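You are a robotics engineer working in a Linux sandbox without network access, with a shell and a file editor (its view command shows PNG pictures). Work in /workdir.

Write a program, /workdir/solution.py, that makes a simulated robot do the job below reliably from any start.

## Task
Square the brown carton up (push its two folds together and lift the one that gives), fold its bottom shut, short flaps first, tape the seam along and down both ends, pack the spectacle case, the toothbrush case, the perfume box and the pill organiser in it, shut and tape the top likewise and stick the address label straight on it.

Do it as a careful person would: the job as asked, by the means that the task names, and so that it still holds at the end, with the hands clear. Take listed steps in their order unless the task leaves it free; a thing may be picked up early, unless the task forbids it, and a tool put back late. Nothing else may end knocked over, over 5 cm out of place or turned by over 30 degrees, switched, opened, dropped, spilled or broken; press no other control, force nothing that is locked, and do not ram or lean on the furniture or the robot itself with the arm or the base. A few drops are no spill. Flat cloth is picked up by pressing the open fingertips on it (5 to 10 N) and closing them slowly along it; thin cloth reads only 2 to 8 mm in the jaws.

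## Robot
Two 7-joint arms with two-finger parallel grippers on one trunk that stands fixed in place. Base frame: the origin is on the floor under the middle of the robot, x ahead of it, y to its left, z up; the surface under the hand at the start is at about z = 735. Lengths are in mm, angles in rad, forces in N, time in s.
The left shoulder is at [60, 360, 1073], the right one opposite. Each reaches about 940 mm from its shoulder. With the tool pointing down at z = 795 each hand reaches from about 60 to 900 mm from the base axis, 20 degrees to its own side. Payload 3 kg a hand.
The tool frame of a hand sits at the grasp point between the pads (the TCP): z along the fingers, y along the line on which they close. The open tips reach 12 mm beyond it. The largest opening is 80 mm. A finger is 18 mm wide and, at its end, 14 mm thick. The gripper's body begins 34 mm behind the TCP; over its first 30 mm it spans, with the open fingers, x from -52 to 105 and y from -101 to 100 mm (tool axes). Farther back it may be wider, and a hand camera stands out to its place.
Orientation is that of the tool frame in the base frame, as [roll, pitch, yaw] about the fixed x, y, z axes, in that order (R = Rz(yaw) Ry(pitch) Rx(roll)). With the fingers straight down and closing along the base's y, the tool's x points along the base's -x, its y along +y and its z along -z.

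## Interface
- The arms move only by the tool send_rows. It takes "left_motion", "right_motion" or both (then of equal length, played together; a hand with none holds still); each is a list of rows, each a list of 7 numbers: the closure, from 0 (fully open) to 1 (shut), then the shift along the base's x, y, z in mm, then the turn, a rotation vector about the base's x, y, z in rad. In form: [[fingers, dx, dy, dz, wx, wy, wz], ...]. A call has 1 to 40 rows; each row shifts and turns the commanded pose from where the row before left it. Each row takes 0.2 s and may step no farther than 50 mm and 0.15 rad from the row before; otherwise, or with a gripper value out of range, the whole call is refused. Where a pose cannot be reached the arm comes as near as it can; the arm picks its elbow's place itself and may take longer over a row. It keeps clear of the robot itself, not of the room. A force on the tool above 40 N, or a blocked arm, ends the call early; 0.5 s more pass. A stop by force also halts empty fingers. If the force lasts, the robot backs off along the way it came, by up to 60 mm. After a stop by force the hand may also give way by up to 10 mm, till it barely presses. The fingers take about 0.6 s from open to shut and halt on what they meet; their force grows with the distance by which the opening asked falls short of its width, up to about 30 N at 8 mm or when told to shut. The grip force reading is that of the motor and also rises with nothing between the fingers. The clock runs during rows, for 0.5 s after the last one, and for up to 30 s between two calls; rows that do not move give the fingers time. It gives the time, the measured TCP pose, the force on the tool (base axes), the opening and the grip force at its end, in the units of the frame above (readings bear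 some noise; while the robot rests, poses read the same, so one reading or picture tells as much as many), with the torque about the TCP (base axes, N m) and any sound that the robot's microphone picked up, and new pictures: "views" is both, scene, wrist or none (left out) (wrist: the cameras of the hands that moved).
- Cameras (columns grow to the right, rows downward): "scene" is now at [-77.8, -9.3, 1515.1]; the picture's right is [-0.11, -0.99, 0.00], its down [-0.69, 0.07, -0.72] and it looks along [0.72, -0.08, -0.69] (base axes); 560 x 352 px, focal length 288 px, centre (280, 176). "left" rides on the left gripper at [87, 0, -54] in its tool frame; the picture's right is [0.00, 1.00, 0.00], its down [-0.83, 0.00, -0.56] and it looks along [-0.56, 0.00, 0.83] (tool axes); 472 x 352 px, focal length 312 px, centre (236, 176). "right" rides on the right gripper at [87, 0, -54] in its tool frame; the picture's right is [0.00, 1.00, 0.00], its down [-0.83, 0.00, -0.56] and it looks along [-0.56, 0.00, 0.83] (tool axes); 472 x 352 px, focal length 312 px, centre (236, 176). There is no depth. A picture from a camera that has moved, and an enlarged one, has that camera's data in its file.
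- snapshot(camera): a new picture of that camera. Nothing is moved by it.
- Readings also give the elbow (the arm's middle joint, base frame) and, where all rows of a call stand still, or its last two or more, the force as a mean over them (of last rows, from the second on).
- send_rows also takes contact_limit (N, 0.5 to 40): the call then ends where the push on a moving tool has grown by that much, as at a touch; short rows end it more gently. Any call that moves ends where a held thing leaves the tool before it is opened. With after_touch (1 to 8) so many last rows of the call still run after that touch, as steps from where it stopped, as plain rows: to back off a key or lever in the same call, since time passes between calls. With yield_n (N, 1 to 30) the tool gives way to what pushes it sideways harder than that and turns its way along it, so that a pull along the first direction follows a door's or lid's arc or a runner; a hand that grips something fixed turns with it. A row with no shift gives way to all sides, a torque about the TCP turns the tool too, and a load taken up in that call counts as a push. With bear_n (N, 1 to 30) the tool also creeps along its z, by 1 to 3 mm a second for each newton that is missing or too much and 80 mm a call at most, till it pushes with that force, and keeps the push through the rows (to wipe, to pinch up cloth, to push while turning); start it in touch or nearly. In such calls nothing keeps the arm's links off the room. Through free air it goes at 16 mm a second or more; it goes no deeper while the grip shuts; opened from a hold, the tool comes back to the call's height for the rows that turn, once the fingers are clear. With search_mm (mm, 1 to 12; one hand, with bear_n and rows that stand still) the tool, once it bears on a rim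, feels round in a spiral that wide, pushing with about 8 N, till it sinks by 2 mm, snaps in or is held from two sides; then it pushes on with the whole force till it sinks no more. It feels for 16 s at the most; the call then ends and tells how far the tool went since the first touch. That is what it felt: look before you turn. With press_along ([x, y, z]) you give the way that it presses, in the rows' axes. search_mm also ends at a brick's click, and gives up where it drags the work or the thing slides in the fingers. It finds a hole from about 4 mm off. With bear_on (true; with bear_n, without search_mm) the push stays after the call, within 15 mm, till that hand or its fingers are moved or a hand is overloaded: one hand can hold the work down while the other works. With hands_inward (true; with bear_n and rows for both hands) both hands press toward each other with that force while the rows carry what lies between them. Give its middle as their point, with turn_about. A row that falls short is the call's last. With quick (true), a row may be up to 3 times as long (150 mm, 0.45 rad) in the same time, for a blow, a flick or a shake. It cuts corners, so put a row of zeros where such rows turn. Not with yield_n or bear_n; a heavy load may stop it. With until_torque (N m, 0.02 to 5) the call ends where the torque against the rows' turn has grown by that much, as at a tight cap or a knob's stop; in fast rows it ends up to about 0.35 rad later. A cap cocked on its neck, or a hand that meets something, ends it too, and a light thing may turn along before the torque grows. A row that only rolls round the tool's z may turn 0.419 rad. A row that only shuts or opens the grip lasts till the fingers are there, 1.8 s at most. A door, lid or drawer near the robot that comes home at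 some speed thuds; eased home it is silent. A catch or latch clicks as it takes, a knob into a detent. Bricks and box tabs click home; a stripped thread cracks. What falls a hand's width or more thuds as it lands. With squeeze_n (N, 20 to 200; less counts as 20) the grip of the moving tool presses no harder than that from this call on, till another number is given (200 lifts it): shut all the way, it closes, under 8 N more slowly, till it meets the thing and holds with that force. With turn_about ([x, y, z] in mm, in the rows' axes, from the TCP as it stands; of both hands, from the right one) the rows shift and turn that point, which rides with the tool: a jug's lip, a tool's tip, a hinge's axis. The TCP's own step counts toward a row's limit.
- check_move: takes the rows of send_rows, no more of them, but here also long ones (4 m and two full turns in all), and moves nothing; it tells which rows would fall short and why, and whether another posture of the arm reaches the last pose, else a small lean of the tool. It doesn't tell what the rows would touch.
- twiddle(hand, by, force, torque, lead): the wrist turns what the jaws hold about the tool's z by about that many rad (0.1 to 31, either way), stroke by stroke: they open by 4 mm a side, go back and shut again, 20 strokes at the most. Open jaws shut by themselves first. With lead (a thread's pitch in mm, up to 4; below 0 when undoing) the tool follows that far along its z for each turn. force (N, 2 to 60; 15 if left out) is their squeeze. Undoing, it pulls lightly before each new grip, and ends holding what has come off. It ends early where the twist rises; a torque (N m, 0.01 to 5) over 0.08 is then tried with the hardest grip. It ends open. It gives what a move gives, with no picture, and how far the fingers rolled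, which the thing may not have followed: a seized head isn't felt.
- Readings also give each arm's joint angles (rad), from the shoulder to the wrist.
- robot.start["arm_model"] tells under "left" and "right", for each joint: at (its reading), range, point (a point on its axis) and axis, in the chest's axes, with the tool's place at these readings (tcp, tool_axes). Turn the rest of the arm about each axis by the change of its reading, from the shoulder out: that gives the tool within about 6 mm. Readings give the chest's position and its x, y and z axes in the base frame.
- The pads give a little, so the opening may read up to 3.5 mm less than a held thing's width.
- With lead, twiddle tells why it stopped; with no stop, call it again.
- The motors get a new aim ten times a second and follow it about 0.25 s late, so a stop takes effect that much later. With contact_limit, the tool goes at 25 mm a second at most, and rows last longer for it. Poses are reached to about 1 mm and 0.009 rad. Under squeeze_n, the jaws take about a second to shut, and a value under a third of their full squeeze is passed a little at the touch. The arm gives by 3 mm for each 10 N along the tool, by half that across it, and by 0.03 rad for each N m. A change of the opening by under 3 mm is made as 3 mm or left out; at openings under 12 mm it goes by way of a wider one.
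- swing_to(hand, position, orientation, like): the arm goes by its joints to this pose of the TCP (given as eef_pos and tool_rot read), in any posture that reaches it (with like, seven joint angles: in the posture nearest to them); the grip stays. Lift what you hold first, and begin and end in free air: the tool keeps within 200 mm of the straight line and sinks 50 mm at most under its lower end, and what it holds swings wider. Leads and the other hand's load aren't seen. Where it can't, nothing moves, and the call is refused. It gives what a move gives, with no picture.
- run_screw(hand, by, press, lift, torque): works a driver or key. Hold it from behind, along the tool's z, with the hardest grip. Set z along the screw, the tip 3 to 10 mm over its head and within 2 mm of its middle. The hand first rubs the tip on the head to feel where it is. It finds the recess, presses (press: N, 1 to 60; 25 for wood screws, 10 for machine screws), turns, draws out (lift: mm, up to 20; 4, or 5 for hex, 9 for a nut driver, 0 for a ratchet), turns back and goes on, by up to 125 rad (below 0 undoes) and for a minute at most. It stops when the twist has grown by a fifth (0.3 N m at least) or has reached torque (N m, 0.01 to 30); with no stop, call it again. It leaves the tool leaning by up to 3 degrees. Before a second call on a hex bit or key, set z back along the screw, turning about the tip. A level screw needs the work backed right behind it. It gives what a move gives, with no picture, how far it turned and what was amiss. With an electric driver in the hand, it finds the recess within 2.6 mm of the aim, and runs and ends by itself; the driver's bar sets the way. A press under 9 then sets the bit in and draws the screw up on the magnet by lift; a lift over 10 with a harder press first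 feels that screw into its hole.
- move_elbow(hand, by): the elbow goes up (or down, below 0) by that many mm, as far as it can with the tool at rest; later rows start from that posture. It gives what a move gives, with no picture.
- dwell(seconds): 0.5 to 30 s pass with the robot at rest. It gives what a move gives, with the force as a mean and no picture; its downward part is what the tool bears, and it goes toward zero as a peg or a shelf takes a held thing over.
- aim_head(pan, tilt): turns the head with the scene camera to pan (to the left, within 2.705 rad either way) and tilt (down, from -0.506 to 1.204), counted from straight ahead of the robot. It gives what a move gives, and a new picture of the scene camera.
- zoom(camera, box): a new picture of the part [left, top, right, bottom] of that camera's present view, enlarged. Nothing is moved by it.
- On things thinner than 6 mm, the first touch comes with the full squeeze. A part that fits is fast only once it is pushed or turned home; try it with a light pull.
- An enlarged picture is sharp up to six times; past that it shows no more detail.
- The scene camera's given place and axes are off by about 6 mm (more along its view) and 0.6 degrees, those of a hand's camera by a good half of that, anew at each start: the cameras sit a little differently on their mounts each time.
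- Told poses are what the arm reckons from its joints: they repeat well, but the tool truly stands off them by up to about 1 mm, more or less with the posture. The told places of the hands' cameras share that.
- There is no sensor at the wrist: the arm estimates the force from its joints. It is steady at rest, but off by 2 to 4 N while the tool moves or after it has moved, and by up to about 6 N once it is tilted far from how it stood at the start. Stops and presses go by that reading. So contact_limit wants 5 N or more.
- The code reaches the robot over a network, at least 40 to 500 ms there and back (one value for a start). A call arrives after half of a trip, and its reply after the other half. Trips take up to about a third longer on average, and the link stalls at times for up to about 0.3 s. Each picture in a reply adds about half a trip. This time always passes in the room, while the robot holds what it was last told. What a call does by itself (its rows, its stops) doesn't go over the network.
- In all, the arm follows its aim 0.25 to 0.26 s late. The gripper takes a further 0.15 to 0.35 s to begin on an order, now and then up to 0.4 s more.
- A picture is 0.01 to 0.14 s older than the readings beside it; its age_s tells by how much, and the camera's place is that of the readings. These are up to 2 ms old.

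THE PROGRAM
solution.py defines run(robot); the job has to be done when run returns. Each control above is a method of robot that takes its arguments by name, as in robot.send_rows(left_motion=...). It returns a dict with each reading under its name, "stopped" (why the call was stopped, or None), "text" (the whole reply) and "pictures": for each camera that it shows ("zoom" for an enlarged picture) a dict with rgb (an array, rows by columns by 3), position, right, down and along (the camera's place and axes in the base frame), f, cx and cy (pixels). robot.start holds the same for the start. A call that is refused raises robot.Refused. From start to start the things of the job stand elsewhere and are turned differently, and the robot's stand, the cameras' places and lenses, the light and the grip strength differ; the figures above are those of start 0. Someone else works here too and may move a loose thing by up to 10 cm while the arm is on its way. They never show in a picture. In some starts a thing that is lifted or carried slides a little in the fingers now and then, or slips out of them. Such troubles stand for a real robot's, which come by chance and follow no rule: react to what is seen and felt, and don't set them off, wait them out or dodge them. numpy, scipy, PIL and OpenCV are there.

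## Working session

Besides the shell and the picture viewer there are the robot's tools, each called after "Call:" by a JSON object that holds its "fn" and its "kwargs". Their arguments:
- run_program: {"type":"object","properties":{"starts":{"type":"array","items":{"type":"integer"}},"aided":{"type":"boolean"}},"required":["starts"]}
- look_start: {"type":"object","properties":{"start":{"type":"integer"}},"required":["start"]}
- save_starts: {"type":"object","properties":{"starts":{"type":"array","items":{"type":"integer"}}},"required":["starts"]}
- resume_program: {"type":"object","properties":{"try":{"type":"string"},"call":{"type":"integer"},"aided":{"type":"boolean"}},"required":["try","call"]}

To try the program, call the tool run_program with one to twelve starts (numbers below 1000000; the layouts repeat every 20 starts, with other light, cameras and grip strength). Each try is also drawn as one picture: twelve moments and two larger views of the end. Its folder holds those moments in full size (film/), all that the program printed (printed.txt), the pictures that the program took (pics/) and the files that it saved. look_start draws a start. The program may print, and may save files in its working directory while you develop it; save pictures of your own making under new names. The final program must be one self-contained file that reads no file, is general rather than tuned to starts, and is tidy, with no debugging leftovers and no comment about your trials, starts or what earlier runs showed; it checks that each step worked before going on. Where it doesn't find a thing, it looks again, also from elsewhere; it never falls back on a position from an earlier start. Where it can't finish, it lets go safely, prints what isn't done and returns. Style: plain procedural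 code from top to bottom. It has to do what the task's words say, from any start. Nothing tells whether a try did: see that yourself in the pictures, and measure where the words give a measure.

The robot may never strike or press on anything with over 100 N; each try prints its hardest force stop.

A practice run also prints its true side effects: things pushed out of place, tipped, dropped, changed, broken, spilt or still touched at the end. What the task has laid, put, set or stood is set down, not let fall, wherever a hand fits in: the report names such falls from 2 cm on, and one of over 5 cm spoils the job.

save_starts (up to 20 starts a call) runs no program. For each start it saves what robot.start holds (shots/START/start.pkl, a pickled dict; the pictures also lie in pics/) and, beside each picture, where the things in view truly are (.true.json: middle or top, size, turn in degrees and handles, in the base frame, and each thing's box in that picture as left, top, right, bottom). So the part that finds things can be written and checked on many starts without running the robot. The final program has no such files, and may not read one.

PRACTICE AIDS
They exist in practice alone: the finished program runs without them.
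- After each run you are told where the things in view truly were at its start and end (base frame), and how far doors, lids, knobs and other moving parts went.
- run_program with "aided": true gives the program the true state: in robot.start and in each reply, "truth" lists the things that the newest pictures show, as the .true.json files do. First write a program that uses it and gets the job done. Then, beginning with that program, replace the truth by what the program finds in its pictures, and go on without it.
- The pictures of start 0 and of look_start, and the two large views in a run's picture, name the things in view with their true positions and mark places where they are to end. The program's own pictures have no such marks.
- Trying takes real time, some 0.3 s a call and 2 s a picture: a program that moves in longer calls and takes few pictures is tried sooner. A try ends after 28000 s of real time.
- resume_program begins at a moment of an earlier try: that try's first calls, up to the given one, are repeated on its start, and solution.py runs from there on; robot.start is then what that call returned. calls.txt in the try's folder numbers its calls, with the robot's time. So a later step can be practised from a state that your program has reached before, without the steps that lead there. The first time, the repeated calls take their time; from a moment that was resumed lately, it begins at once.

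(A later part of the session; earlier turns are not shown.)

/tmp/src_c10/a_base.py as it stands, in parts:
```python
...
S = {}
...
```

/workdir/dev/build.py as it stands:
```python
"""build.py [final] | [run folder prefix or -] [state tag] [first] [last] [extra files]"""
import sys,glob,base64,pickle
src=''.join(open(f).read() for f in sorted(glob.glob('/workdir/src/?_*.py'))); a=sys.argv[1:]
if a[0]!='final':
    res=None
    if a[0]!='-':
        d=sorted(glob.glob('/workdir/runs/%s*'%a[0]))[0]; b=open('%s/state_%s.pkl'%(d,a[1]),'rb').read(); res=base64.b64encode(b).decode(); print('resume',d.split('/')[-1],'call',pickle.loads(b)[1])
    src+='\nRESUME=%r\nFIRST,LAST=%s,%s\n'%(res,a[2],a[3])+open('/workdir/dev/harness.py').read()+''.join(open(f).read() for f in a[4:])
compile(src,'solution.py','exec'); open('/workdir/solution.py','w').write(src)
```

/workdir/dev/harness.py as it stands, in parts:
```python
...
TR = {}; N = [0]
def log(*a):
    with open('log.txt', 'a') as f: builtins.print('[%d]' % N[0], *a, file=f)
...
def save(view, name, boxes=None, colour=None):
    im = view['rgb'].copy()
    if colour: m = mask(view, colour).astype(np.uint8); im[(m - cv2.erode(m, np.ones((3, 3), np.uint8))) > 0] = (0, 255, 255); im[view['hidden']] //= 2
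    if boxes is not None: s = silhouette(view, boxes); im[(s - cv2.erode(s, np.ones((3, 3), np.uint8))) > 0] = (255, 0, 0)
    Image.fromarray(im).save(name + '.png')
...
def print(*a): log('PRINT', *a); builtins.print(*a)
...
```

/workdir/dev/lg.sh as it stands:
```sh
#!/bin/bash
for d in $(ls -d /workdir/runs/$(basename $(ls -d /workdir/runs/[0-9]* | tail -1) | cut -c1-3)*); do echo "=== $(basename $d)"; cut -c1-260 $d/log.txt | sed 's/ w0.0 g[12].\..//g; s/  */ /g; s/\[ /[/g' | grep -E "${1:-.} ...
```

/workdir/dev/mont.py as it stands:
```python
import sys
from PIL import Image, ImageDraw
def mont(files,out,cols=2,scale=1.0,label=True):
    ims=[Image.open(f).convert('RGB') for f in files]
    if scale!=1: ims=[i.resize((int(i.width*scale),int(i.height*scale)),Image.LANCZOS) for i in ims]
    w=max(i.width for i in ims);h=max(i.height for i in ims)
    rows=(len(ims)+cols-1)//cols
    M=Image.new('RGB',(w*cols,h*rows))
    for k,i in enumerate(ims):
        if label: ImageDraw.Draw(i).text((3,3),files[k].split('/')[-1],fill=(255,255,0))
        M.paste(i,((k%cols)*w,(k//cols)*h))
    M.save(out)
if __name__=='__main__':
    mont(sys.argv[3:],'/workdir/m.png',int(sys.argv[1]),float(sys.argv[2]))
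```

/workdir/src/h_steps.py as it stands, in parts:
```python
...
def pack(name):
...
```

Call:
{"fn": "run_program", "kwargs": {"starts": [49,50,51,54,56,57,58,59], "aided": true}}

```text
start 49: the program ran to its end; ended at 990 s after 488 calls; force stops 0; side effects: none; picture: runs/093_start49/film.png
truly, at the start (base frame, mm): brown carton middle [737.0, 53.0, 737.0], turned -90.0 degrees; spectacle case middle [595.0, 297.0, 752.0], turned -89.0 degrees; brown carton inside top [692.0, 53.0, 823.0], turned -90.0 degrees; toothbrush case middle [692.0, -372.0, 748.0], turned -92.0 degrees; perfume box middle [735.0, 301.0, 753.0], turned 102.0 degrees; pill organiser middle [617.0, -357.0, 746.0], turned -93.0 degrees; address label middle [837.0, 313.0, 810.0], turned -90.0 degrees; brown carton back bottom flap middle [643.0, -117.0, 747.0], turned to 0.0 degrees (shut 90.0, open 0.0); brown carton left bottom flap middle [647.0, 88.0, 744.0], turned to 0.0 degrees (shut 90.0, open 0.0); brown carton back wall middle [737.0, -117.0, 747.0], turned to 178.0 degrees (shut 90.0, open 0.0); label feeder middle [863.0, 313.0, 772.0], turned -90.0 degrees; brown carton left wall middle [737.0, 88.0, 744.0], turned to 2.0 degrees (shut 90.0, open 0.0); brown carton front bottom flap middle [643.0, 53.0, 737.0], turned to 0.0 degrees (shut 90.0, open 0.0); brown carton back top flap middle [831.0, -117.0, 747.0], turned to 0.0 degrees (shut 90.0, open 0.0); red tape gun middle [846.0, -396.0, 764.0], turned -80.0 degrees; brown carton left top flap middle [827.0, 88.0, 744.0], turned to 0.0 degrees (shut 90.0, open 0.0)
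truly, at the end (base frame, mm): brown carton middle [753.0, 28.0, 787.0], turned -50.0 degrees; address label middle [650.0, -59.0, 840.0], turned -140.0 degrees
truly, parts that move: brown carton back bottom flap turns from 90 (shut) to 0 (open) degrees: 0 at the start, -0.7 to 90.3 on the way, 90 at the end; brown carton left bottom flap turns from 90 (shut) to 0 (open) degrees: 0 at the start, 0 to 97.9 on the way, 89.7 at the end; brown carton back wall turns from 90 (shut) to 0 (open) degrees: 178 at the start, 50.5 to 178 on the way, 90.1 at the end; brown carton left wall turns from 90 (shut) to 0 (open) degrees: 2 at the start, 2 to 129.5 on the way, 89.9 at the end; brown carton front bottom flap turns from 90 (shut) to 0 (open) degrees: 0 at the start, -1.5 to 90.3 on the way, 90 at the end; brown carton back top flap turns from 90 (shut) to 0 (open) degrees: 0 at the start, -68.1 to 90.3 on the way, 90.2 at the end; brown carton left top flap turns from 90 (shut) to 0 (open) degrees: 0 at the start, -0.2 to 95.6 on the way, 89.9 at the end; brown carton front top flap turns from 90 (shut) to 0 (open) degrees: 0 at the start, -64.9 to 90.3 on the way, 90.2 at the end

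start 50: the program ran to its end; ended at 1000 s after 537 calls; force stops 0; side effects: none; picture: runs/093_start50/film.png
truly, at the start (base frame, mm): brown carton middle [691.0, -17.0, 737.0], turned -85.0 degrees; spectacle case middle [685.0, 354.0, 752.0], turned 160.0 degrees; brown carton inside top [647.0, -21.0, 823.0], turned -85.0 degrees; toothbrush case middle [740.0, -427.0, 748.0], turned -84.0 degrees; perfume box middle [740.0, 189.0, 753.0], turned 49.0 degrees; pill organiser middle [671.0, -442.0, 746.0], turned -92.0 degrees; address label middle [901.0, 306.0, 810.0], turned -96.0 degrees; brown carton back bottom flap middle [611.0, -194.0, 747.0], turned to 0.0 degrees (shut 90.0, open 0.0); brown carton back wall middle [705.0, -187.0, 747.0], turned to 178.0 degrees (shut 90.0, open 0.0); brown carton front bottom flap middle [597.0, -25.0, 737.0], turned to 0.0 degrees (shut 90.0, open 0.0); brown carton left bottom flap middle [598.0, 10.0, 744.0], turned to 0.0 degrees (shut 90.0, open 0.0); brown carton back top flap middle [798.0, -179.0, 747.0], turned to 0.0 degrees (shut 90.0, open 0.0); brown carton left wall middle [688.0, 18.0, 744.0], turned to 2.0 degrees (shut 90.0, open 0.0); brown carton front top flap middle [784.0, -10.0, 737.0], turned to 0.0 degrees (shut 90.0, open 0.0); brown carton left top flap middle [778.0, 25.0, 744.0], turned to 0.0 degrees (shut 90.0, open 0.0)
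truly, at the end (base frame, mm): brown carton middle [762.0, -31.0, 787.0], turned -56.0 degrees; address label middle [652.0, -103.0, 840.0], turned -145.0 degrees
truly, parts that move: brown carton back bottom flap turns from 90 (shut) to 0 (open) degrees: 0 at the start, -0.8 to 90.3 on the way, 90 at the end; brown carton back wall turns from 90 (shut) to 0 (open) degrees: 178 at the start, 73.5 to 178 on the way, 90.3 at the end; brown carton front bottom flap turns from 90 (shut) to 0 (open) degrees: 0 at the start, -0.9 to 90.3 on the way, 90 at the end; brown carton left bottom flap turns from 90 (shut) to 0 (open) degrees: 0 at the start, 0 to 101.4 on the way, 89.7 at the end; brown carton back top flap turns from 90 (shut) to 0 (open) degrees: 0 at the start, -69.7 to 90.3 on the way, 90.2 at the end; brown carton left wall turns from 90 (shut) to 0 (open) degrees: 2 at the start, 2 to 106.5 on the way, 89.7 at the end; brown carton front top flap turns from 90 (shut) to 0 (open) degrees: 0 at the start, -66.6 to 90.3 on the way, 90.2 at the end; brown carton left top flap turns from 90 (shut) to 0 (open) degrees: 0 at the start, -0.1 to 94 on the way, 89.9 at the end

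start 51: the program ran to its end; ended at 310 s after 204 calls; force stops 0; side effects: lp carton back bottom is still touched; lp carton front bottom is still touched; picture: runs/093_start51/film.png
truly, at the start (base frame, mm): brown carton middle [681.0, 51.0, 737.0], turned -87.0 degrees; spectacle case middle [734.0, 364.0, 752.0], turned 178.0 degrees; brown carton inside top [637.0, 49.0, 823.0], turned -87.0 degrees; toothbrush case middle [699.0, -358.0, 748.0], turned -94.0 degrees; perfume box middle [700.0, 249.0, 753.0], turned -137.0 degrees; pill organiser middle [641.0, -369.0, 746.0], turned -93.0 degrees; address label middle [870.0, 265.0, 810.0], turned -78.0 degrees; brown carton back bottom flap middle [597.0, -124.0, 747.0], turned to 0.0 degrees (shut 90.0, open 0.0); brown carton back wall middle [691.0, -118.0, 747.0], turned to 178.0 degrees (shut 90.0, open 0.0); brown carton back top flap middle [785.0, -113.0, 747.0], turned to 0.0 degrees (shut 90.0, open 0.0); brown carton front bottom flap middle [588.0, 46.0, 737.0], turned to 0.0 degrees (shut 90.0, open 0.0); brown carton left bottom flap middle [589.0, 81.0, 744.0], turned to 0.0 degrees (shut 90.0, open 0.0); brown carton left wall middle [679.0, 86.0, 744.0], turned to 2.0 degrees (shut 90.0, open 0.0); brown carton left top flap middle [769.0, 92.0, 744.0], turned to 0.0 degrees (shut 90.0, open 0.0); red tape gun middle [817.0, -394.0, 764.0], turned -89.0 degrees; label feeder middle [895.0, 270.0, 772.0], turned -78.0 degrees
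truly, at the end (base frame, mm): brown carton middle [624.0, -70.0, 871.0], turned -47.0 degrees; spectacle case middle [734.0, 364.0, 752.0], turned 178.0 degrees; brown carton inside top [688.0, -11.0, 916.0], turned -47.0 degrees; toothbrush case middle [703.0, -379.0, 748.0], turned -93.0 degrees; perfume box middle [720.0, 269.0, 753.0], turned -137.0 degrees; pill organiser middle [641.0, -369.0, 746.0], turned -93.0 degrees; address label middle [870.0, 265.0, 810.0], turned -78.0 degrees; brown carton left bottom flap middle [635.0, 47.0, 918.0], turned to 90.0 degrees (shut 90.0, open 0.0); brown carton back bottom flap middle [720.0, 19.0, 922.0], turned to 90.3 degrees (shut 90.0, open 0.0); brown carton front bottom flap middle [656.0, -41.0, 922.0], turned to 90.3 degrees (shut 90.0, open 0.0); brown carton left wall middle [605.0, 79.0, 871.0], turned to 90.0 degrees (shut 90.0, open 0.0); brown carton back wall middle [752.0, 48.0, 871.0], turned to 90.0 degrees (shut 90.0, open 0.0); brown carton right bottom flap middle [741.0, -69.0, 918.0], turned to 90.0 degrees (shut 90.0, open 0.0); brown carton left top flap middle [605.0, 79.0, 781.0], turned to 0.0 degrees (shut 90.0, open 0.0); brown carton back top flap middle [750.0, 47.0, 778.0], turned to 2.8 degrees (shut 90.0, open 0.0); brown carton front top flap middle [624.0, -70.0, 778.0], turned to 0.0 degrees (shut 90.0, open 0.0)
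truly, parts that move: brown carton back bottom flap turns from 90 (shut) to 0 (open) degrees: 0 at the start, -0.6 to 90.3 on the way, 90.3 at the end; brown carton back wall turns from 90 (shut) to 0 (open) degrees: 178 at the start, 50.7 to 178 on the way, 90 at the end; brown carton back top flap turns from 90 (shut) to 0 (open) degrees: 0 at the start, -0.1 to 3 on the way, 2.8 at the end; brown carton front bottom flap turns from 90 (shut) to 0 (open) degrees: 0 at the start, -0.8 to 90.3 on the way, 90.3 at the end; brown carton left bottom flap turns from 90 (shut) to 0 (open) degrees: 0 at the start, 0 to 97.8 on the way, 90 at the end; brown carton left wall turns from 90 (shut) to 0 (open) degrees: 2 at the start, 2 to 129.3 on the way, 90 at the end; brown carton left top flap turns from 90 (shut) to 0 (open) degrees: 0 at the start, 0 to 0 on the way, 0 at the end; brown carton front top flap turns from 90 (shut) to 0 (open) degrees: 0 at the start, -0.1 to 1.8 on the way, 0 at the end
Trying again, because a move was stopped: stopped in row 7 (right hand): the held thing left the tool; the commanded pose is now the measured one
Trying again, because swing_to was refused: it found no way there; nothing moved
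Trying again, because swing_to was refused: it found no way there; nothing moved

start 54: the program ran to its end; ended at 929 s after 484 calls; force stops 0; side effects: none; picture: runs/093_start54/film.png
truly, at the start (base frame, mm): brown carton middle [713.0, -28.0, 737.0], turned -93.0 degrees; spectacle case middle [615.0, 276.0, 752.0], turned 95.0 degrees; brown carton inside top [668.0, -26.0, 823.0], turned -93.0 degrees; toothbrush case middle [673.0, -465.0, 748.0], turned -82.0 degrees; perfume box middle [703.0, 228.0, 753.0], turned -72.0 degrees; pill organiser middle [591.0, -396.0, 746.0], turned 77.0 degrees; address label middle [814.0, 200.0, 810.0], turned -93.0 degrees; brown carton right bottom flap middle [613.0, -228.0, 740.0], turned to -0.0 degrees (shut 90.0, open 0.0); brown carton back bottom flap middle [611.0, -193.0, 747.0], turned to 0.0 degrees (shut 90.0, open 0.0); brown carton right wall middle [703.0, -233.0, 740.0], turned to 2.0 degrees (shut 90.0, open 0.0); brown carton back wall middle [705.0, -197.0, 747.0], turned to 178.0 degrees (shut 90.0, open 0.0); brown carton back top flap middle [798.0, -202.0, 747.0], turned to 0.0 degrees (shut 90.0, open 0.0); red tape gun middle [831.0, -539.0, 764.0], turned -87.0 degrees; brown carton left bottom flap middle [625.0, 12.0, 744.0], turned to 0.0 degrees (shut 90.0, open 0.0); brown carton front bottom flap middle [619.0, -23.0, 737.0], turned to 0.0 degrees (shut 90.0, open 0.0); brown carton left wall middle [714.0, 7.0, 744.0], turned to 2.0 degrees (shut 90.0, open 0.0)
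truly, at the end (base frame, mm): brown carton middle [728.0, -50.0, 787.0], turned -57.0 degrees; address label middle [618.0, -123.0, 840.0], turned -147.0 degrees
truly, parts that move: brown carton right bottom flap turns from 90 (shut) to 0 (open) degrees: -0 at the start, -0 to 93.1 on the way, 89.7 at the end; brown carton back bottom flap turns from 90 (shut) to 0 (open) degrees: 0 at the start, -0.7 to 90.3 on the way, 90 at the end; brown carton right wall turns from 90 (shut) to 0 (open) degrees: 2 at the start, 2 to 128.1 on the way, 89.9 at the end; brown carton back wall turns from 90 (shut) to 0 (open) degrees: 178 at the start, 51.9 to 178 on the way, 90.1 at the end; brown carton back top flap turns from 90 (shut) to 0 (open) degrees: 0 at the start, -70.2 to 90.3 on the way, 90.2 at the end; brown carton left bottom flap turns from 90 (shut) to 0 (open) degrees: 0 at the start, 0 to 97.8 on the way, 89.7 at the end; brown carton front bottom flap turns from 90 (shut) to 0 (open) degrees: 0 at the start, -1.2 to 90.3 on the way, 90 at the end; brown carton left wall turns from 90 (shut) to 0 (open) degrees: 2 at the start, 2 to 128.1 on the way, 89.9 at the end

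start 56: the program ran to its end; ended at 524 s after 273 calls; force stops 0; side effects: lp label is still touched; picture: runs/093_start56/film.png
truly, at the start (base frame, mm): brown carton middle [737.0, 53.0, 737.0], turned -90.0 degrees; spectacle case middle [622.0, 313.0, 752.0], turned -88.0 degrees; brown carton inside top [692.0, 53.0, 823.0], turned -90.0 degrees; toothbrush case middle [692.0, -372.0, 748.0], turned -92.0 degrees; perfume box middle [729.0, 304.0, 753.0], turned 129.0 degrees; pill organiser middle [603.0, -428.0, 746.0], turned 126.0 degrees; address label middle [837.0, 313.0, 810.0], turned -90.0 degrees; brown carton back bottom flap middle [643.0, -117.0, 747.0], turned to 0.0 degrees (shut 90.0, open 0.0); brown carton left bottom flap middle [647.0, 88.0, 744.0], turned to 0.0 degrees (shut 90.0, open 0.0); brown carton back wall middle [737.0, -117.0, 747.0], turned to 178.0 degrees (shut 90.0, open 0.0); brown carton front bottom flap middle [643.0, 53.0, 737.0], turned to 0.0 degrees (shut 90.0, open 0.0); brown carton left wall middle [737.0, 88.0, 744.0], turned to 2.0 degrees (shut 90.0, open 0.0); brown carton back top flap middle [831.0, -117.0, 747.0], turned to 0.0 degrees (shut 90.0, open 0.0); label feeder middle [863.0, 313.0, 772.0], turned -90.0 degrees; brown carton left top flap middle [827.0, 88.0, 744.0], turned to 0.0 degrees (shut 90.0, open 0.0); brown carton front top flap middle [831.0, 53.0, 737.0], turned to 0.0 degrees (shut 90.0, open 0.0)
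truly, at the end (base frame, mm): brown carton middle [746.0, -56.0, 787.0], turned -122.0 degrees; spectacle case middle [716.0, -26.0, 759.0], turned 57.0 degrees; brown carton inside top [672.0, -10.0, 743.0], turned -122.0 degrees; toothbrush case middle [692.0, -372.0, 748.0], turned -92.0 degrees; perfume box middle [729.0, 304.0, 753.0], turned 129.0 degrees; pill organiser middle [603.0, -428.0, 746.0], turned 126.0 degrees; address label middle [837.0, 313.0, 810.0], turned -90.0 degrees; label feeder middle [863.0, 313.0, 772.0], turned -90.0 degrees; brown carton left wall middle [737.0, 93.0, 787.0], turned to 89.9 degrees (shut 90.0, open 0.0); brown carton left top flap middle [737.0, 93.0, 877.0], turned to 0.0 degrees (shut 90.0, open 0.0); brown carton left bottom flap middle [714.0, 57.0, 741.0], turned to 89.9 degrees (shut 90.0, open 0.0); brown carton back wall middle [598.0, 36.0, 787.0], turned to 90.1 degrees (shut 90.0, open 0.0); brown carton back top flap middle [567.0, 56.0, 860.0], turned to -60.1 degrees (shut 90.0, open 0.0); brown carton back bottom flap middle [635.0, 13.0, 737.0], turned to 90.2 degrees (shut 90.0, open 0.0); brown carton front bottom flap middle [709.0, -33.0, 737.0], turned to 90.2 degrees (shut 90.0, open 0.0); lost property register middle [1072.0, 338.0, 746.0], turned -94.0 degrees
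truly, parts that move: brown carton back bottom flap turns from 90 (shut) to 0 (open) degrees: 0 at the start, 0 to 90.3 on the way, 90.2 at the end; brown carton left bottom flap turns from 90 (shut) to 0 (open) degrees: 0 at the start, 0 to 97.5 on the way, 89.9 at the end; brown carton back wall turns from 90 (shut) to 0 (open) degrees: 178 at the start, 50.8 to 178 on the way, 90.1 at the end; brown carton front bottom flap turns from 90 (shut) to 0 (open) degrees: 0 at the start, -1.5 to 90.3 on the way, 90.2 at the end; brown carton left wall turns from 90 (shut) to 0 (open) degrees: 2 at the start, 2 to 129.2 on the way, 89.9 at the end; brown carton back top flap turns from 90 (shut) to 0 (open) degrees: 0 at the start, -68.8 to 2.6 on the way, -60.1 at the end; brown carton left top flap turns from 90 (shut) to 0 (open) degrees: 0 at the start, 0 to 0 on the way, 0 at the end; brown carton front top flap turns from 90 (shut) to 0 (open) degrees: 0 at the start, -67.4 to 1.7 on the way, -64.5 at the end
Trying again, because something is in the way of the fingers
Trying again, because something is in the way of the fingers
Trying again, because something is in the way of the fingers

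start 57: the program ran to its end; ended at 533 s after 277 calls; force stops 0; side effects: none; picture: runs/093_start57/film.png
truly, at the start (base frame, mm): brown carton middle [671.0, 37.0, 737.0], turned -75.0 degrees; spectacle case middle [600.0, 315.0, 752.0], turned -87.0 degrees; brown carton inside top [628.0, 25.0, 823.0], turned -75.0 degrees; toothbrush case middle [694.0, -362.0, 748.0], turned -98.0 degrees; perfume box middle [745.0, 358.0, 753.0], turned -38.0 degrees; pill organiser middle [601.0, -351.0, 746.0], turned -98.0 degrees; address label middle [886.0, 332.0, 810.0], turned -92.0 degrees; brown carton back bottom flap middle [623.0, -151.0, 747.0], turned to 0.0 degrees (shut 90.0, open 0.0); brown carton back wall middle [714.0, -128.0, 747.0], turned to 178.0 degrees (shut 90.0, open 0.0); brown carton left bottom flap middle [575.0, 48.0, 744.0], turned to 0.0 degrees (shut 90.0, open 0.0); brown carton front bottom flap middle [580.0, 13.0, 737.0], turned to 0.0 degrees (shut 90.0, open 0.0); brown carton left wall middle [662.0, 71.0, 744.0], turned to 2.0 degrees (shut 90.0, open 0.0); brown carton back top flap middle [805.0, -104.0, 747.0], turned to 0.0 degrees (shut 90.0, open 0.0); brown carton left top flap middle [749.0, 94.0, 744.0], turned to 0.0 degrees (shut 90.0, open 0.0); brown carton front top flap middle [762.0, 61.0, 737.0], turned to 0.0 degrees (shut 90.0, open 0.0)
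truly, at the end (base frame, mm): brown carton middle [791.0, -79.0, 787.0], turned -117.0 degrees; spectacle case middle [728.0, -62.0, 759.0], turned -114.0 degrees; toothbrush case middle [695.0, -392.0, 748.0], turned -98.0 degrees; perfume box middle [746.0, 357.0, 753.0], turned -39.0 degrees; pill organiser middle [601.0, -351.0, 746.0], turned -98.0 degrees; address label middle [886.0, 332.0, 810.0], turned -92.0 degrees
truly, parts that move: brown carton back bottom flap turns from 90 (shut) to 0 (open) degrees: 0 at the start, -0.8 to 90.3 on the way, 90.2 at the end; brown carton back wall turns from 90 (shut) to 0 (open) degrees: 178 at the start, 50.2 to 178 on the way, 90.1 at the end; brown carton left bottom flap turns from 90 (shut) to 0 (open) degrees: 0 at the start, 0 to 97.6 on the way, 89.9 at the end; brown carton front bottom flap turns from 90 (shut) to 0 (open) degrees: 0 at the start, -1.5 to 90.3 on the way, 90.2 at the end; brown carton left wall turns from 90 (shut) to 0 (open) degrees: 2 at the start, 2 to 129.8 on the way, 89.9 at the end; brown carton back top flap turns from 90 (shut) to 0 (open) degrees: 0 at the start, -68.3 to 2.5 on the way, -59.9 at the end; brown carton left top flap turns from 90 (shut) to 0 (open) degrees: 0 at the start, 0 to 0.1 on the way, 0.1 at the end; brown carton front top flap turns from 90 (shut) to 0 (open) degrees: 0 at the start, -67.6 to 1.3 on the way, -62.3 at the end
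Trying again, because out of the reach of the left arm
Trying again, because out of the reach of the left arm
Trying again, because out of the reach of the left arm

start 58: the program ran to its end; ended at 1048 s after 557 calls; force stops 0; side effects: none; picture: runs/093_start58/film.png
truly, at the start (base frame, mm): brown carton middle [684.0, 21.0, 737.0], turned -76.0 degrees; spectacle case middle [659.0, 221.0, 752.0], turned -175.0 degrees; brown carton inside top [640.0, 10.0, 823.0], turned -76.0 degrees; toothbrush case middle [705.0, -421.0, 748.0], turned 69.0 degrees; perfume box middle [638.0, 381.0, 753.0], turned 96.0 degrees; pill organiser middle [597.0, -389.0, 746.0], turned -77.0 degrees; address label middle [840.0, 323.0, 810.0], turned -104.0 degrees; brown carton back bottom flap middle [635.0, -167.0, 747.0], turned to 0.0 degrees (shut 90.0, open 0.0); brown carton left bottom flap middle [588.0, 33.0, 744.0], turned to 0.0 degrees (shut 90.0, open 0.0); brown carton front bottom flap middle [593.0, -2.0, 737.0], turned to 0.0 degrees (shut 90.0, open 0.0); brown carton left wall middle [675.0, 55.0, 744.0], turned to 2.0 degrees (shut 90.0, open 0.0); brown carton back wall middle [726.0, -143.0, 747.0], turned to 178.0 degrees (shut 90.0, open 0.0); brown carton left top flap middle [762.0, 77.0, 744.0], turned to 0.0 degrees (shut 90.0, open 0.0); brown carton front top flap middle [775.0, 44.0, 737.0], turned to 0.0 degrees (shut 90.0, open 0.0); brown carton back top flap middle [817.0, -120.0, 747.0], turned to 0.0 degrees (shut 90.0, open 0.0); label feeder middle [865.0, 317.0, 772.0], turned -104.0 degrees
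truly, at the end (base frame, mm): brown carton middle [756.0, 21.0, 787.0], turned -50.0 degrees; address label middle [656.0, -61.0, 840.0], turned -140.0 degrees
truly, parts that move: brown carton back bottom flap turns from 90 (shut) to 0 (open) degrees: 0 at the start, -0.6 to 90.3 on the way, 90 at the end; brown carton left bottom flap turns from 90 (shut) to 0 (open) degrees: 0 at the start, 0 to 98.6 on the way, 89.7 at the end; brown carton front bottom flap turns from 90 (shut) to 0 (open) degrees: 0 at the start, -1.4 to 90.3 on the way, 90 at the end; brown carton left wall turns from 90 (shut) to 0 (open) degrees: 2 at the start, 2 to 130.6 on the way, 89.8 at the end; brown carton back wall turns from 90 (shut) to 0 (open) degrees: 178 at the start, 49.4 to 178 on the way, 90.2 at the end; brown carton left top flap turns from 90 (shut) to 0 (open) degrees: 0 at the start, -0.5 to 95 on the way, 89.9 at the end; brown carton front top flap turns from 90 (shut) to 0 (open) degrees: 0 at the start, -65.3 to 90.3 on the way, 90.2 at the end; brown carton back top flap turns from 90 (shut) to 0 (open) degrees: 0 at the start, -70.4 to 90.3 on the way, 90.2 at the end
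Trying again, because a move was stopped: stopped in row 5 (right hand): the held thing left the tool; the commanded pose is now the measured one

start 59: the program ran to its end; ended at 1192 s after 535 calls; force stops 0; side effects: none; picture: runs/093_start59/film.png
truly, at the start (base frame, mm): brown carton middle [722.0, -76.0, 737.0], turned -96.0 degrees; spectacle case middle [617.0, 146.0, 752.0], turned -92.0 degrees; brown carton inside top [678.0, -71.0, 823.0], turned -96.0 degrees; toothbrush case middle [732.0, -461.0, 748.0], turned -107.0 degrees; perfume box middle [752.0, 290.0, 753.0], turned -64.0 degrees; pill organiser middle [619.0, -421.0, 746.0], turned 76.0 degrees; address label middle [878.0, 208.0, 810.0], turned -106.0 degrees; brown carton back bottom flap middle [612.0, -235.0, 747.0], turned to 0.0 degrees (shut 90.0, open 0.0); brown carton back wall middle [705.0, -245.0, 747.0], turned to 178.0 degrees (shut 90.0, open 0.0); brown carton front bottom flap middle [629.0, -66.0, 737.0], turned to 0.0 degrees (shut 90.0, open 0.0); brown carton left bottom flap middle [637.0, -32.0, 744.0], turned to 0.0 degrees (shut 90.0, open 0.0); brown carton back top flap middle [799.0, -254.0, 747.0], turned to 0.0 degrees (shut 90.0, open 0.0); brown carton left wall middle [726.0, -41.0, 744.0], turned to 2.0 degrees (shut 90.0, open 0.0); brown carton front top flap middle [816.0, -85.0, 737.0], turned to 0.0 degrees (shut 90.0, open 0.0); brown carton left top flap middle [815.0, -50.0, 744.0], turned to 0.0 degrees (shut 90.0, open 0.0); label feeder middle [903.0, 201.0, 772.0], turned -106.0 degrees
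truly, at the end (base frame, mm): brown carton middle [760.0, -48.0, 787.0], turned -56.0 degrees; address label middle [652.0, -121.0, 840.0], turned -146.0 degrees
truly, parts that move: brown carton back bottom flap turns from 90 (shut) to 0 (open) degrees: 0 at the start, -1.4 to 90.3 on the way, 90 at the end; brown carton back wall turns from 90 (shut) to 0 (open) degrees: 178 at the start, 52 to 178 on the way, 90.3 at the end; brown carton front bottom flap turns from 90 (shut) to 0 (open) degrees: 0 at the start, -1.1 to 90.3 on the way, 90 at the end; brown carton left bottom flap turns from 90 (shut) to 0 (open) degrees: 0 at the start, 0 to 98 on the way, 89.7 at the end; brown carton back top flap turns from 90 (shut) to 0 (open) degrees: 0 at the start, -69.6 to 90.3 on the way, 90.2 at the end; brown carton left wall turns from 90 (shut) to 0 (open) degrees: 2 at the start, 2 to 128 on the way, 89.7 at the end; brown carton front top flap turns from 90 (shut) to 0 (open) degrees: 0 at the start, -67.3 to 90.3 on the way, 90.2 at the end; brown carton left top flap turns from 90 (shut) to 0 (open) degrees: 0 at the start, 0 to 93.8 on the way, 89.9 at the end
```

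```bash
cd /workdir; dev/lg.sh 'FAIL|PRINT|taped F|heard|mark 16|thud|stopped.*force'
```

```text
=== 093_start49
[488] == mark 16 t=989
=== 093_start50
[537] == mark 16 t=999
=== 093_start51
[154] send_rows heard: thud | stopped in row 7 (right hand): the held thing left the tool; the commanded pose is now the measured one
[154] PRINT Trying again, because a move was stopped: stopped in row 7 (right hand): the held thing left the tool; the commanded pose is now the measured one
[172] PRINT Trying again, because swing_to was refused: it found no way there; nothing moved
[188] PRINT Trying again, because swing_to was refused: it found no way there; nothing moved
[204] FAILED RuntimeError('swing_to was refused: it found no way there; nothing moved') [('attempt', 913), ('tape', 1496), ('attempt', 913), ('roll_strip', 1448), ('take_gun', 1407), ('grasp_gun', 1384), ('approach', 1081), ('locate', 1762), ('locate', 1008), 
=== 093_start54
[484] == mark 16 t=928
=== 093_start56
[237] PRINT Trying again, because something is in the way of the fingers
[249] PRINT Trying again, because something is in the way of the fingers
[261] PRINT Trying again, because something is in the way of the fingers
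[273] FAILED RuntimeError('something is in the way of the fingers') [('attempt', 913), ('pack', 1584), ('take', 1117), ('reach', 1089)]
=== 093_start57
[242] send_rows heard: thud
[256] PRINT Trying again, because out of the reach of the left arm
[269] PRINT Trying again, because out of the reach of the left arm
[273] PRINT Trying again, because out of the reach of the left arm
[277] FAILED RuntimeError('out of the reach of the left arm') [('attempt', 913), ('pack', 1581), ('lies_inside', 1790), ('lies_inside', 1569), ('enter', 853)]
=== 093_start58
[280] PRINT Trying again, because a move was stopped: stopped in row 5 (right hand): the held thing left the tool; the commanded pose is now the measured one
[557] == mark 16 t=1047
=== 093_start59
[535] == mark 16 t=1190
```

```bash
cd /workdir; f(){ awk -v a=$2 -v b=$3 '{n=substr($1,2)+0; if(n>=a&&n<=b)print}' runs/$1/log.txt | cut -c1-230 | sed 's/  */ /g'; }; declare -f f > dev/f.sh; f 093_start51 138 190; echo; f 093_start56 205 250; echo;  f 093_start57 205 270; python3 dev/mont.py 2 1 runs/093_start51/film/11* runs/093_start56/film/11* runs/093_start57/film/11* runs/093_start57/film/10*
```

```text
[138] carton [687.8 -11.4 132.8 93.2 90. 91. 90. 0.7] err [ 1.4 -0.6 -0.2] [0.89] ba=87.3 fr=85.2 le=89.6 ri=89.6
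[144] carton [687.5 -11.1 133. 91.3 90. 89.9 90. 0.7] err [ 0. -0.2 0. ] [0.94] ba=90.3 fr=90.3 le=90 ri=90
[144] == mark 5 t=240
[144] ## tape the bottom
[148] tape gun ('right',) [ 798.1 -300.7 -89.2] err [ 0.1 0.3 -0.2] [0.85, 0.85]
[152] hub 50718 0.000 true tcp [56.9 0. 3.1] dir [93.2 16.9 -0. ] grip 22.4 F [-0.8, -2.6, 2.2]
[154] send_rows heard: thud | stopped in row 7 (right hand): the held thing left the tool; the commanded pose is now the measured one
[154] PRINT Trying again, because a move was stopped: stopped in row 7 (right hand): the held thing left the tool; the commanded pose is now the measured one
[172] PRINT Trying again, because swing_to was refused: it found no way there; nothing moved
[188] PRINT Trying again, because swing_to was refused: it found no way there; nothing moved

[205] carton [672.1 -11.7 57.7 -60.2 0.4 -59.5 1.2 -0.9] err [-2.4 -0.7 -0.3] [0.91] 
[205] == mark 8 t=416
[205] ## pack the spectacle case
[206] carton [672.1 -11.7 57.7 -60.2 0.3 -59.5 1. -0.9] err [-2.4 -0.7 -0.3] [0.91] 
[210] spectacle case ('left',) [619.6 313.9 92.1] err [-2.4 0.9 0.1] [0.77, 0.77]
[230] inside spectacle case 0.51
[230] == mark 9 t=463
[230] ## pack the perfume box
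[231] carton [669.3 -10.2 57.6 -60.2 0.4 -59.4 0.9 -0.9] err [-3.2 -0.2 -0.4] [0.92] 
[235] perfume box ('left',) [727.8 304.6 -51.3] err [-1.2 0.6 -0.3] [1.0, 1.0]
[237] send_rows stopped in row 8 (left hand): touch
[237] PRINT Trying again, because something is in the way of the fingers
[243] carton [669.3 -10.3 57.6 -60.2 0.5 -59.4 0.9 -0.9] err [-3.1 -0.3 -0.4] [0.92] 
[247] perfume box ('left',) [727.9 304.6 -51.2] err [-1.1 0.6 -0.2] [1.0, 1.0]
[249] send_rows stopped in row 8 (left hand): touch
[249] PRINT Trying again, because something is in the way of the fingers

[213] carton [673.4 -11.1 59.5 -0.3 0.1 -0.4 0.2 -1. ] err [-0.3 0.2 0.5] [0.91] 
[213] == mark 7 t=410
[213] ## spread the top flaps
[214] carton [673.4 -11. 59.5 -0.2 0.2 -0.3 0. -1. ] err [-0.2 0.3 0.5] [0.91] 
[219] carton [673.8 -10.2 59.6 -0.3 0. -0. 0. -0.2] err [0.2 1.1 0.6] [0.91] ba=1.2 fr=-0.2 le=-0 ri=0
[224] carton [672.7 -11.8 58.9 -59.4 -0.1 -60.5 1.6 -0.9] err [-1. 0.5 -0.1] [0.87] 
[224] == mark 8 t=437
[224] ## pack the spectacle case
[225] carton [672.6 -11.8 58.9 -59.3 -0.1 -60.5 1.7 -0.9] err [-1. 0.5 -0.1] [0.86] 
[229] spectacle case ('left',) [597.9 317.1 -85.8] err [-2.1 2.1 1.2] [0.72, 0.72]
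[240] send_rows stopped in row 10 (left hand): touch
[242] send_rows heard: thud
[246] inside spectacle case 0.55
[246] == mark 9 t=484
[246] ## pack the perfume box
[247] carton [712.1 -39.6 63.4 -58.2 -0.3 -58.9 1.4 -1. ] err [-1.6 0. 0.4] [0.88] 
[251] perfume box ('left',) [744.1 358.9 141.9] err [-0.9 0.9 -0.1] [0.9, 0.9]
[256] PRINT Trying again, because out of the reach of the left arm
[261] send_rows stopped in row 10 (left hand): touch
[269] carton [712.1 -39.4 63.4 -58.5 -0.1 -58.9 1. -1. ] err [-1.6 0.2 0.4] [0.89] 
[269] PRINT Trying again, because out of the reach of the left arm
```

View /workdir/m.png

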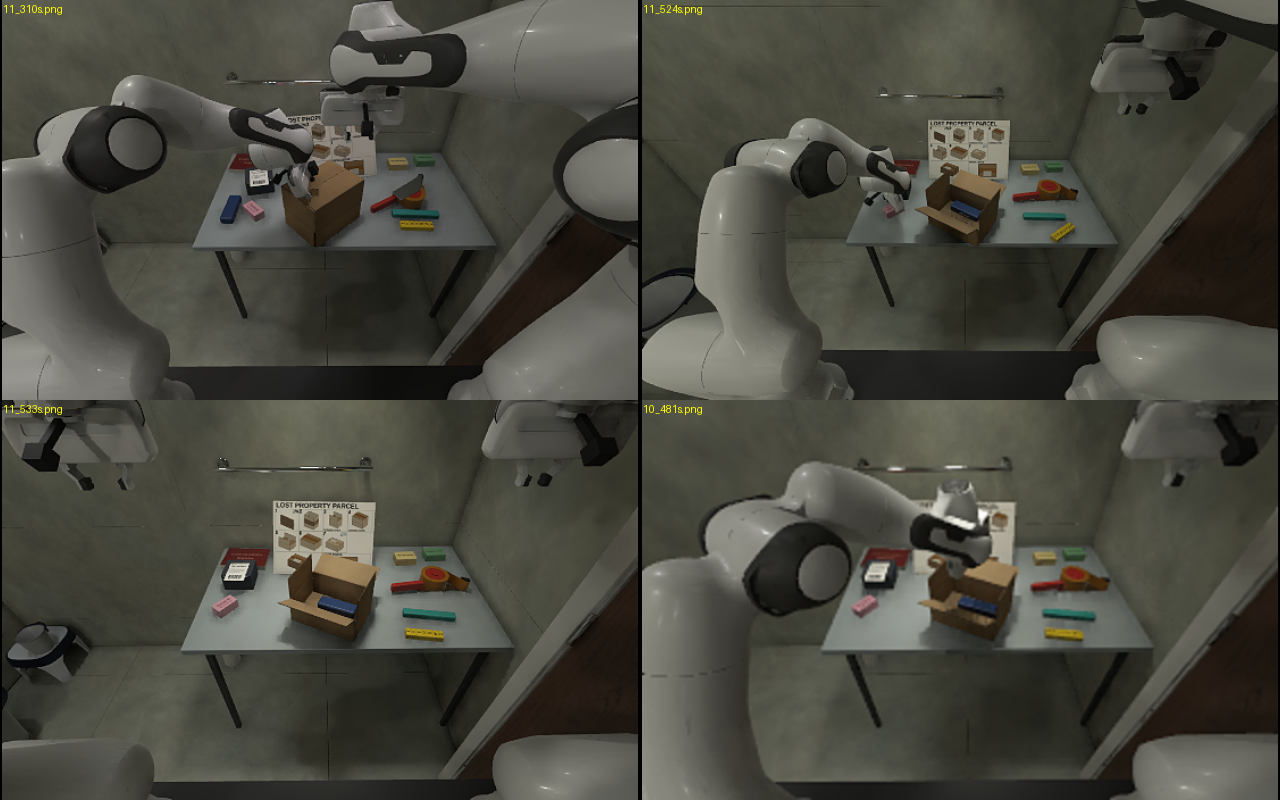

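```bash
cd /workdir; sed -n '232,246p' runs/093_start57/calls.txt | cut -c1-250; ls runs/093_start51/pics | tail -12; ls runs/093_start51/f1[5-9]*; python3 - <<'E'
from PIL import Image
a=Image.open('runs/093_start57/film/10_481s.png'); print(a.size)
b=Image.open('runs/093_start51/film.png'); print(b.size)
w,h=a.size
c=a.crop((int(w*.38),int(h*.15),int(w*.68),int(h*.65))).resize((640,667),Image.LANCZOS)
o=Image.new('RGB',(1280,667)); o.paste(c,(0,0))
d=b.crop((640,600,1280,1000)); o.paste(d,(640,0)); o.save('m.png')
E
```

```text
232 450.1 s send_rows
233 451.8 s send_rows
234 453.4 s send_rows
235 454.7 s swing_to
236 456.1 s swing_to
237 458.2 s swing_to
238 459.9 s send_rows
239 467.6 s send_rows
240 470.5 s send_rows
241 476.2 s send_rows
242 478.6 s send_rows
243 479.7 s swing_to
244 481.1 s send_rows
245 481.3 s snapshot
246 484.4 s swing_to
213_zoom.json
213_zoom.png
224_zoom.json
224_zoom.png
225_right.json
225_right.png
228_scene.json
228_scene.png
229_zoom.json
229_zoom.png
230_zoom.json
230_zoom.png
runs/093_start51/f162.pkl
runs/093_start51/f162_0.png
runs/093_start51/f162_1.png
runs/093_start51/f165_0.png
runs/093_start51/f166_0.png
runs/093_start51/f178.pkl
runs/093_start51/f178_0.png
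runs/093_start51/f178_1.png
runs/093_start51/f181_0.png
runs/093_start51/f182_0.png
runs/093_start51/f194.pkl
runs/093_start51/f194_0.png
runs/093_start51/f194_1.png
runs/093_start51/f197_0.png
runs/093_start51/f198_0.png
(640, 400)
(1280, 1000)
```

View /workdir/m.png

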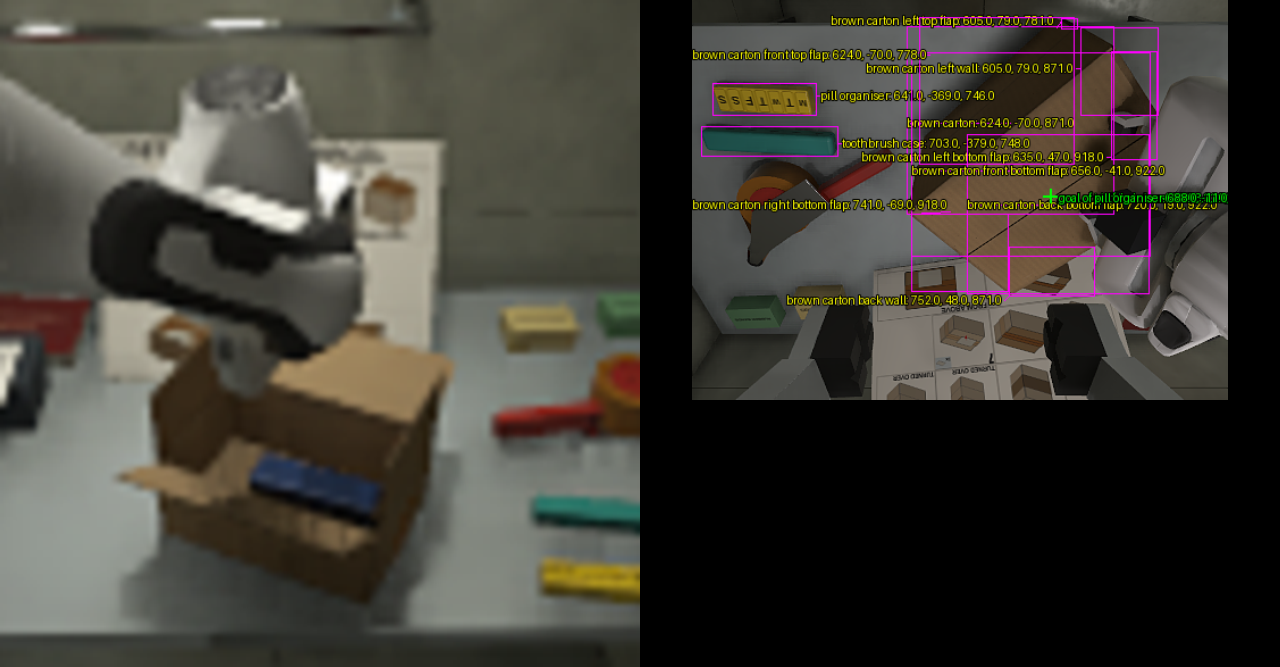

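```bash
cd /workdir; . dev/f.sh; f 093_start58 266 300; grep -n "inside spectacle" runs/093_start49/log.txt runs/093_start56/log.txt; sed -n '218,231p' runs/093_start56/calls.txt | tr '\n' ';'; head -3 runs/093_start57/calls.txt; ls runs/093_start57/pics | head -5; ls runs/093_start57 | grep -v "^f[0-9]" | tr '\n' ' '; grep -c . runs/093_start57/printed.txt
```

```text
[266] inside perfume box 0.76
[266] == mark 10 t=509
[266] ## pack the toothbrush case
[267] carton [661.4 -70.2 56.8 -59.6 -0.4 -59.9 1. -0.8] err [-0.8 -0.5 -0.2] [0.89] 
[272] toothbrush case ('right',) [ 708. -420.5 68.8] err [ 3. 0.5 -0.2] [0.74, 0.74]
[276] toothbrush case ('right',) [ 708. -420.8 68.7] err [ 3. 0.2 -0.3] [0.75, 0.75]
[280] send_rows stopped in row 5 (right hand): the held thing left the tool; the commanded pose is now the measured one
[280] PRINT Trying again, because a move was stopped: stopped in row 5 (right hand): the held thing left the tool; the commanded pose is now the measured one
[287] carton [661.4 -70.2 56.8 -59.5 -0.4 -59.8 1.2 -0.9] err [-0.8 -0.4 -0.2] [0.89] 
[291] inside toothbrush case 0.00
[292] toothbrush case [ 706.7 -421.9 66.5] err [ 1.7 -1.9 0.5] [0.94, 0.94]
[297] toothbrush case ('right',) [ 708.6 -419.5 66.2] err [3.6 0.5 0.2] [0.75, 0.75]
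runs/093_start49/log.txt:59:[231] inside spectacle case 0.51
runs/093_start56/log.txt:58:[230] inside spectacle case 0.51
218 437.4 s swing_to;219 439.0 s swing_to;220 440.6 s swing_to;221 442.3 s swing_to;222 443.2 s send_rows;223 450.9 s send_rows;224 453.6 s send_rows;225 454.9 s send_rows;226 457.4 s send_rows;227 458.4 s swing_to;228 460.4 s send_rows;229 460.6 s snapshot;230 463.8 s swing_to;231 464.1 s zoom;1 1.9 s swing_to
2 3.9 s swing_to
3 5.1 s aim_head
000_left.json
000_left.png
000_right.json
000_right.png
000_scene.json
calls.txt film film.png in246.png log.txt pics printed.txt solution.py state_1.pkl state_2.pkl state_3.pkl state_4.pkl state_5.pkl state_6.pkl state_7.pkl state_8.pkl state_9.pkl 3
```

```bash
cd /workdir; cat > dev/r1.py <<'E'

def extra_step():
    S['verbose'] = 1
    pack('spectacle case')
    for n in ('spectacle case', 'brown carton'): log(TR[n])
E
python3 dev/build.py 093_start57 8 8 8 dev/r1.py
```

```text
resume 093_start57 call 224
```

Call:
{"fn": "resume_program", "kwargs": {"try": "093_start57", "call": 224, "aided": true}}

```text
start 57: the program ran to its end; ended at 485 s after 22 calls; force stops 0; side effects: none; picture: runs/094_start57/film.png
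truly, at the start (base frame, mm): brown carton middle [671.0, 37.0, 737.0], turned -75.0 degrees; spectacle case middle [600.0, 315.0, 752.0], turned -87.0 degrees; brown carton inside top [628.0, 25.0, 823.0], turned -75.0 degrees; toothbrush case middle [694.0, -362.0, 748.0], turned -98.0 degrees; perfume box middle [745.0, 358.0, 753.0], turned -38.0 degrees; pill organiser middle [601.0, -351.0, 746.0], turned -98.0 degrees; address label middle [886.0, 332.0, 810.0], turned -92.0 degrees; brown carton back bottom flap middle [623.0, -151.0, 747.0], turned to 0.0 degrees (shut 90.0, open 0.0); brown carton back wall middle [714.0, -128.0, 747.0], turned to 178.0 degrees (shut 90.0, open 0.0); brown carton left bottom flap middle [575.0, 48.0, 744.0], turned to 0.0 degrees (shut 90.0, open 0.0); brown carton front bottom flap middle [580.0, 13.0, 737.0], turned to 0.0 degrees (shut 90.0, open 0.0); brown carton left wall middle [662.0, 71.0, 744.0], turned to 2.0 degrees (shut 90.0, open 0.0); brown carton back top flap middle [805.0, -104.0, 747.0], turned to 0.0 degrees (shut 90.0, open 0.0); brown carton left top flap middle [749.0, 94.0, 744.0], turned to 0.0 degrees (shut 90.0, open 0.0); brown carton front top flap middle [762.0, 61.0, 737.0], turned to 0.0 degrees (shut 90.0, open 0.0)
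truly, at the end (base frame, mm): brown carton middle [742.0, -58.0, 787.0], turned -123.0 degrees; spectacle case middle [713.0, -49.0, 759.0], turned -121.0 degrees; brown carton inside top [669.0, -12.0, 743.0], turned -123.0 degrees; toothbrush case middle [695.0, -392.0, 748.0], turned -98.0 degrees; perfume box middle [745.0, 358.0, 753.0], turned -38.0 degrees; pill organiser middle [601.0, -351.0, 746.0], turned -98.0 degrees; address label middle [886.0, 332.0, 810.0], turned -92.0 degrees
truly, parts that move: brown carton back bottom flap turns from 90 (shut) to 0 (open) degrees: 0 at the start, -0.8 to 90.3 on the way, 90.2 at the end; brown carton back wall turns from 90 (shut) to 0 (open) degrees: 178 at the start, 50.2 to 178 on the way, 90 at the end; brown carton left bottom flap turns from 90 (shut) to 0 (open) degrees: 0 at the start, 0 to 97.6 on the way, 89.9 at the end; brown carton front bottom flap turns from 90 (shut) to 0 (open) degrees: 0 at the start, -1.5 to 90.3 on the way, 90.2 at the end; brown carton left wall turns from 90 (shut) to 0 (open) degrees: 2 at the start, 2 to 129.8 on the way, 90 at the end; brown carton back top flap turns from 90 (shut) to 0 (open) degrees: 0 at the start, -68.9 to 2.5 on the way, -60.6 at the end; brown carton left top flap turns from 90 (shut) to 0 (open) degrees: 0 at the start, 0 to 0 on the way, -0 at the end; brown carton front top flap turns from 90 (shut) to 0 (open) degrees: 0 at the start, -66.9 to 2 on the way, -63.6 at the end
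```

```bash
cd /workdir; dev/lg.sh . | tail -22
```

```text
=== 094_start57
[225] carton [673.5 -11.6 59.2 -60. -0. -60.3 1.9 -0.9] err [-1.1 0.7 0.2] [0.86] 
[227] le=90 ba=90 l p[598.1 316.9 888. ] F[-0.4 -0.1 1.7] w75.9 g0.0 r p[433.4 -360.6 1329.9] F[-0.3 -1.1 -0.5] 
[229] spectacle case ('left',) [598.1 317.3 -86.1] err [-1.9 2.3 0.9] [0.7, 0.7]
[230] le=90 ba=90 l p[597.9 316.6 812.9] F[-1.6 0.4 0.6] w75.9 g0.0 r p[433.9 -360.8 1330.1] F[0.2 -0.8 -1. ] 
[231] le=90 ba=90 l p[598.2 316.5 767.9] F[-0.1 0.9 0.5] w75.9 g0.0 r p[433.6 -360.8 1330.1] F[-0.4 -0.3 0.6] 
[232] le=90 ba=90 l p[598.1 316.6 768. ] F[-0.1 1. 0.3] w51.7 g17.6 r p[433.7 -360.8 1330.1] F[-0.4 -0.3 0.5] 
[233] le=90 ba=90 l p[598.1 317.1 823.2] F[0.3 -0.3 -0.8] w51.7 g18.5 r p[433.7 -360.8 1330. ] F[0.2 -0.2 1.5] 
[234] le=90 ba=90 l p[597.6 316.8 992.7] F[-0.8 0.6 -1.4] w51.7 g18.4 r p[433.9 -360.7 1329.9] F[0. -1. 1.4] 
[238] le=90 ba=90 l p[697. -37.2 987.2] F[-1.8 0. -1. ] w51.7 g18.5 r p[433.8 -360.8 1329.9] F[-1. 0.4 -0.7] 
[239] le=90 ba=90 l p[697.2 -37.6 812.5] F[-0.1 -0.7 -0.7] w51.7 g17.8 r p[433.7 -360.8 1329.9] F[-0.5 -0.6 -0.4] 
[240] send_rows stopped in row 10 (left hand): touch
[240] le=90 ba=90 l p[697.8 -37.1 789.7] F[-0.6 0.8 -0.6] w51.7 g18.4 r p[433.7 -360.8 1329.9] F[-0.4 -1.7 0.5] stopped in row 10 (left hand): touch
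[241] le=90 ba=90 l p[696.7 -37.3 789.8] F[-0.1 0.2 -1.8] w57.0 g0.1 r p[433.7 -360.8 1329.9] F[-0.4 -1.8 0.5] 
[242] le=90 ba=90 l p[696.5 -38.3 987.5] F[-0.4 0.1 -0.4] w61.8 g0.0 r p[433.6 -360.8 1329.9] F[0.4 -0.4 1. ] 
[244] le=90 ba=90 l p[697.7 -37.5 987.1] F[-0.8 2. 1. ] r p[433.7 -360.8 1329.9] F[0.6 0.1 -0.4] 
[246] inside spectacle case 0.53
[246] {'name': 'spectacle case', 'centre': [713.0, -49.0, 759.0], 'size': [145.0, 52.0, 34.0], 'yaw': -121.0, 'tilt': 0, 'foot_top_z': [742.0, 776.0]}
[246] {'name': 'brown carton', 'centre': [742.0, -58.0, 787.0], 'size': [240.0, 101.0, 4.0], 'yaw': -123.0, 'tilt': 90, 'foot_top_z': [737.0, 838.0]}
```

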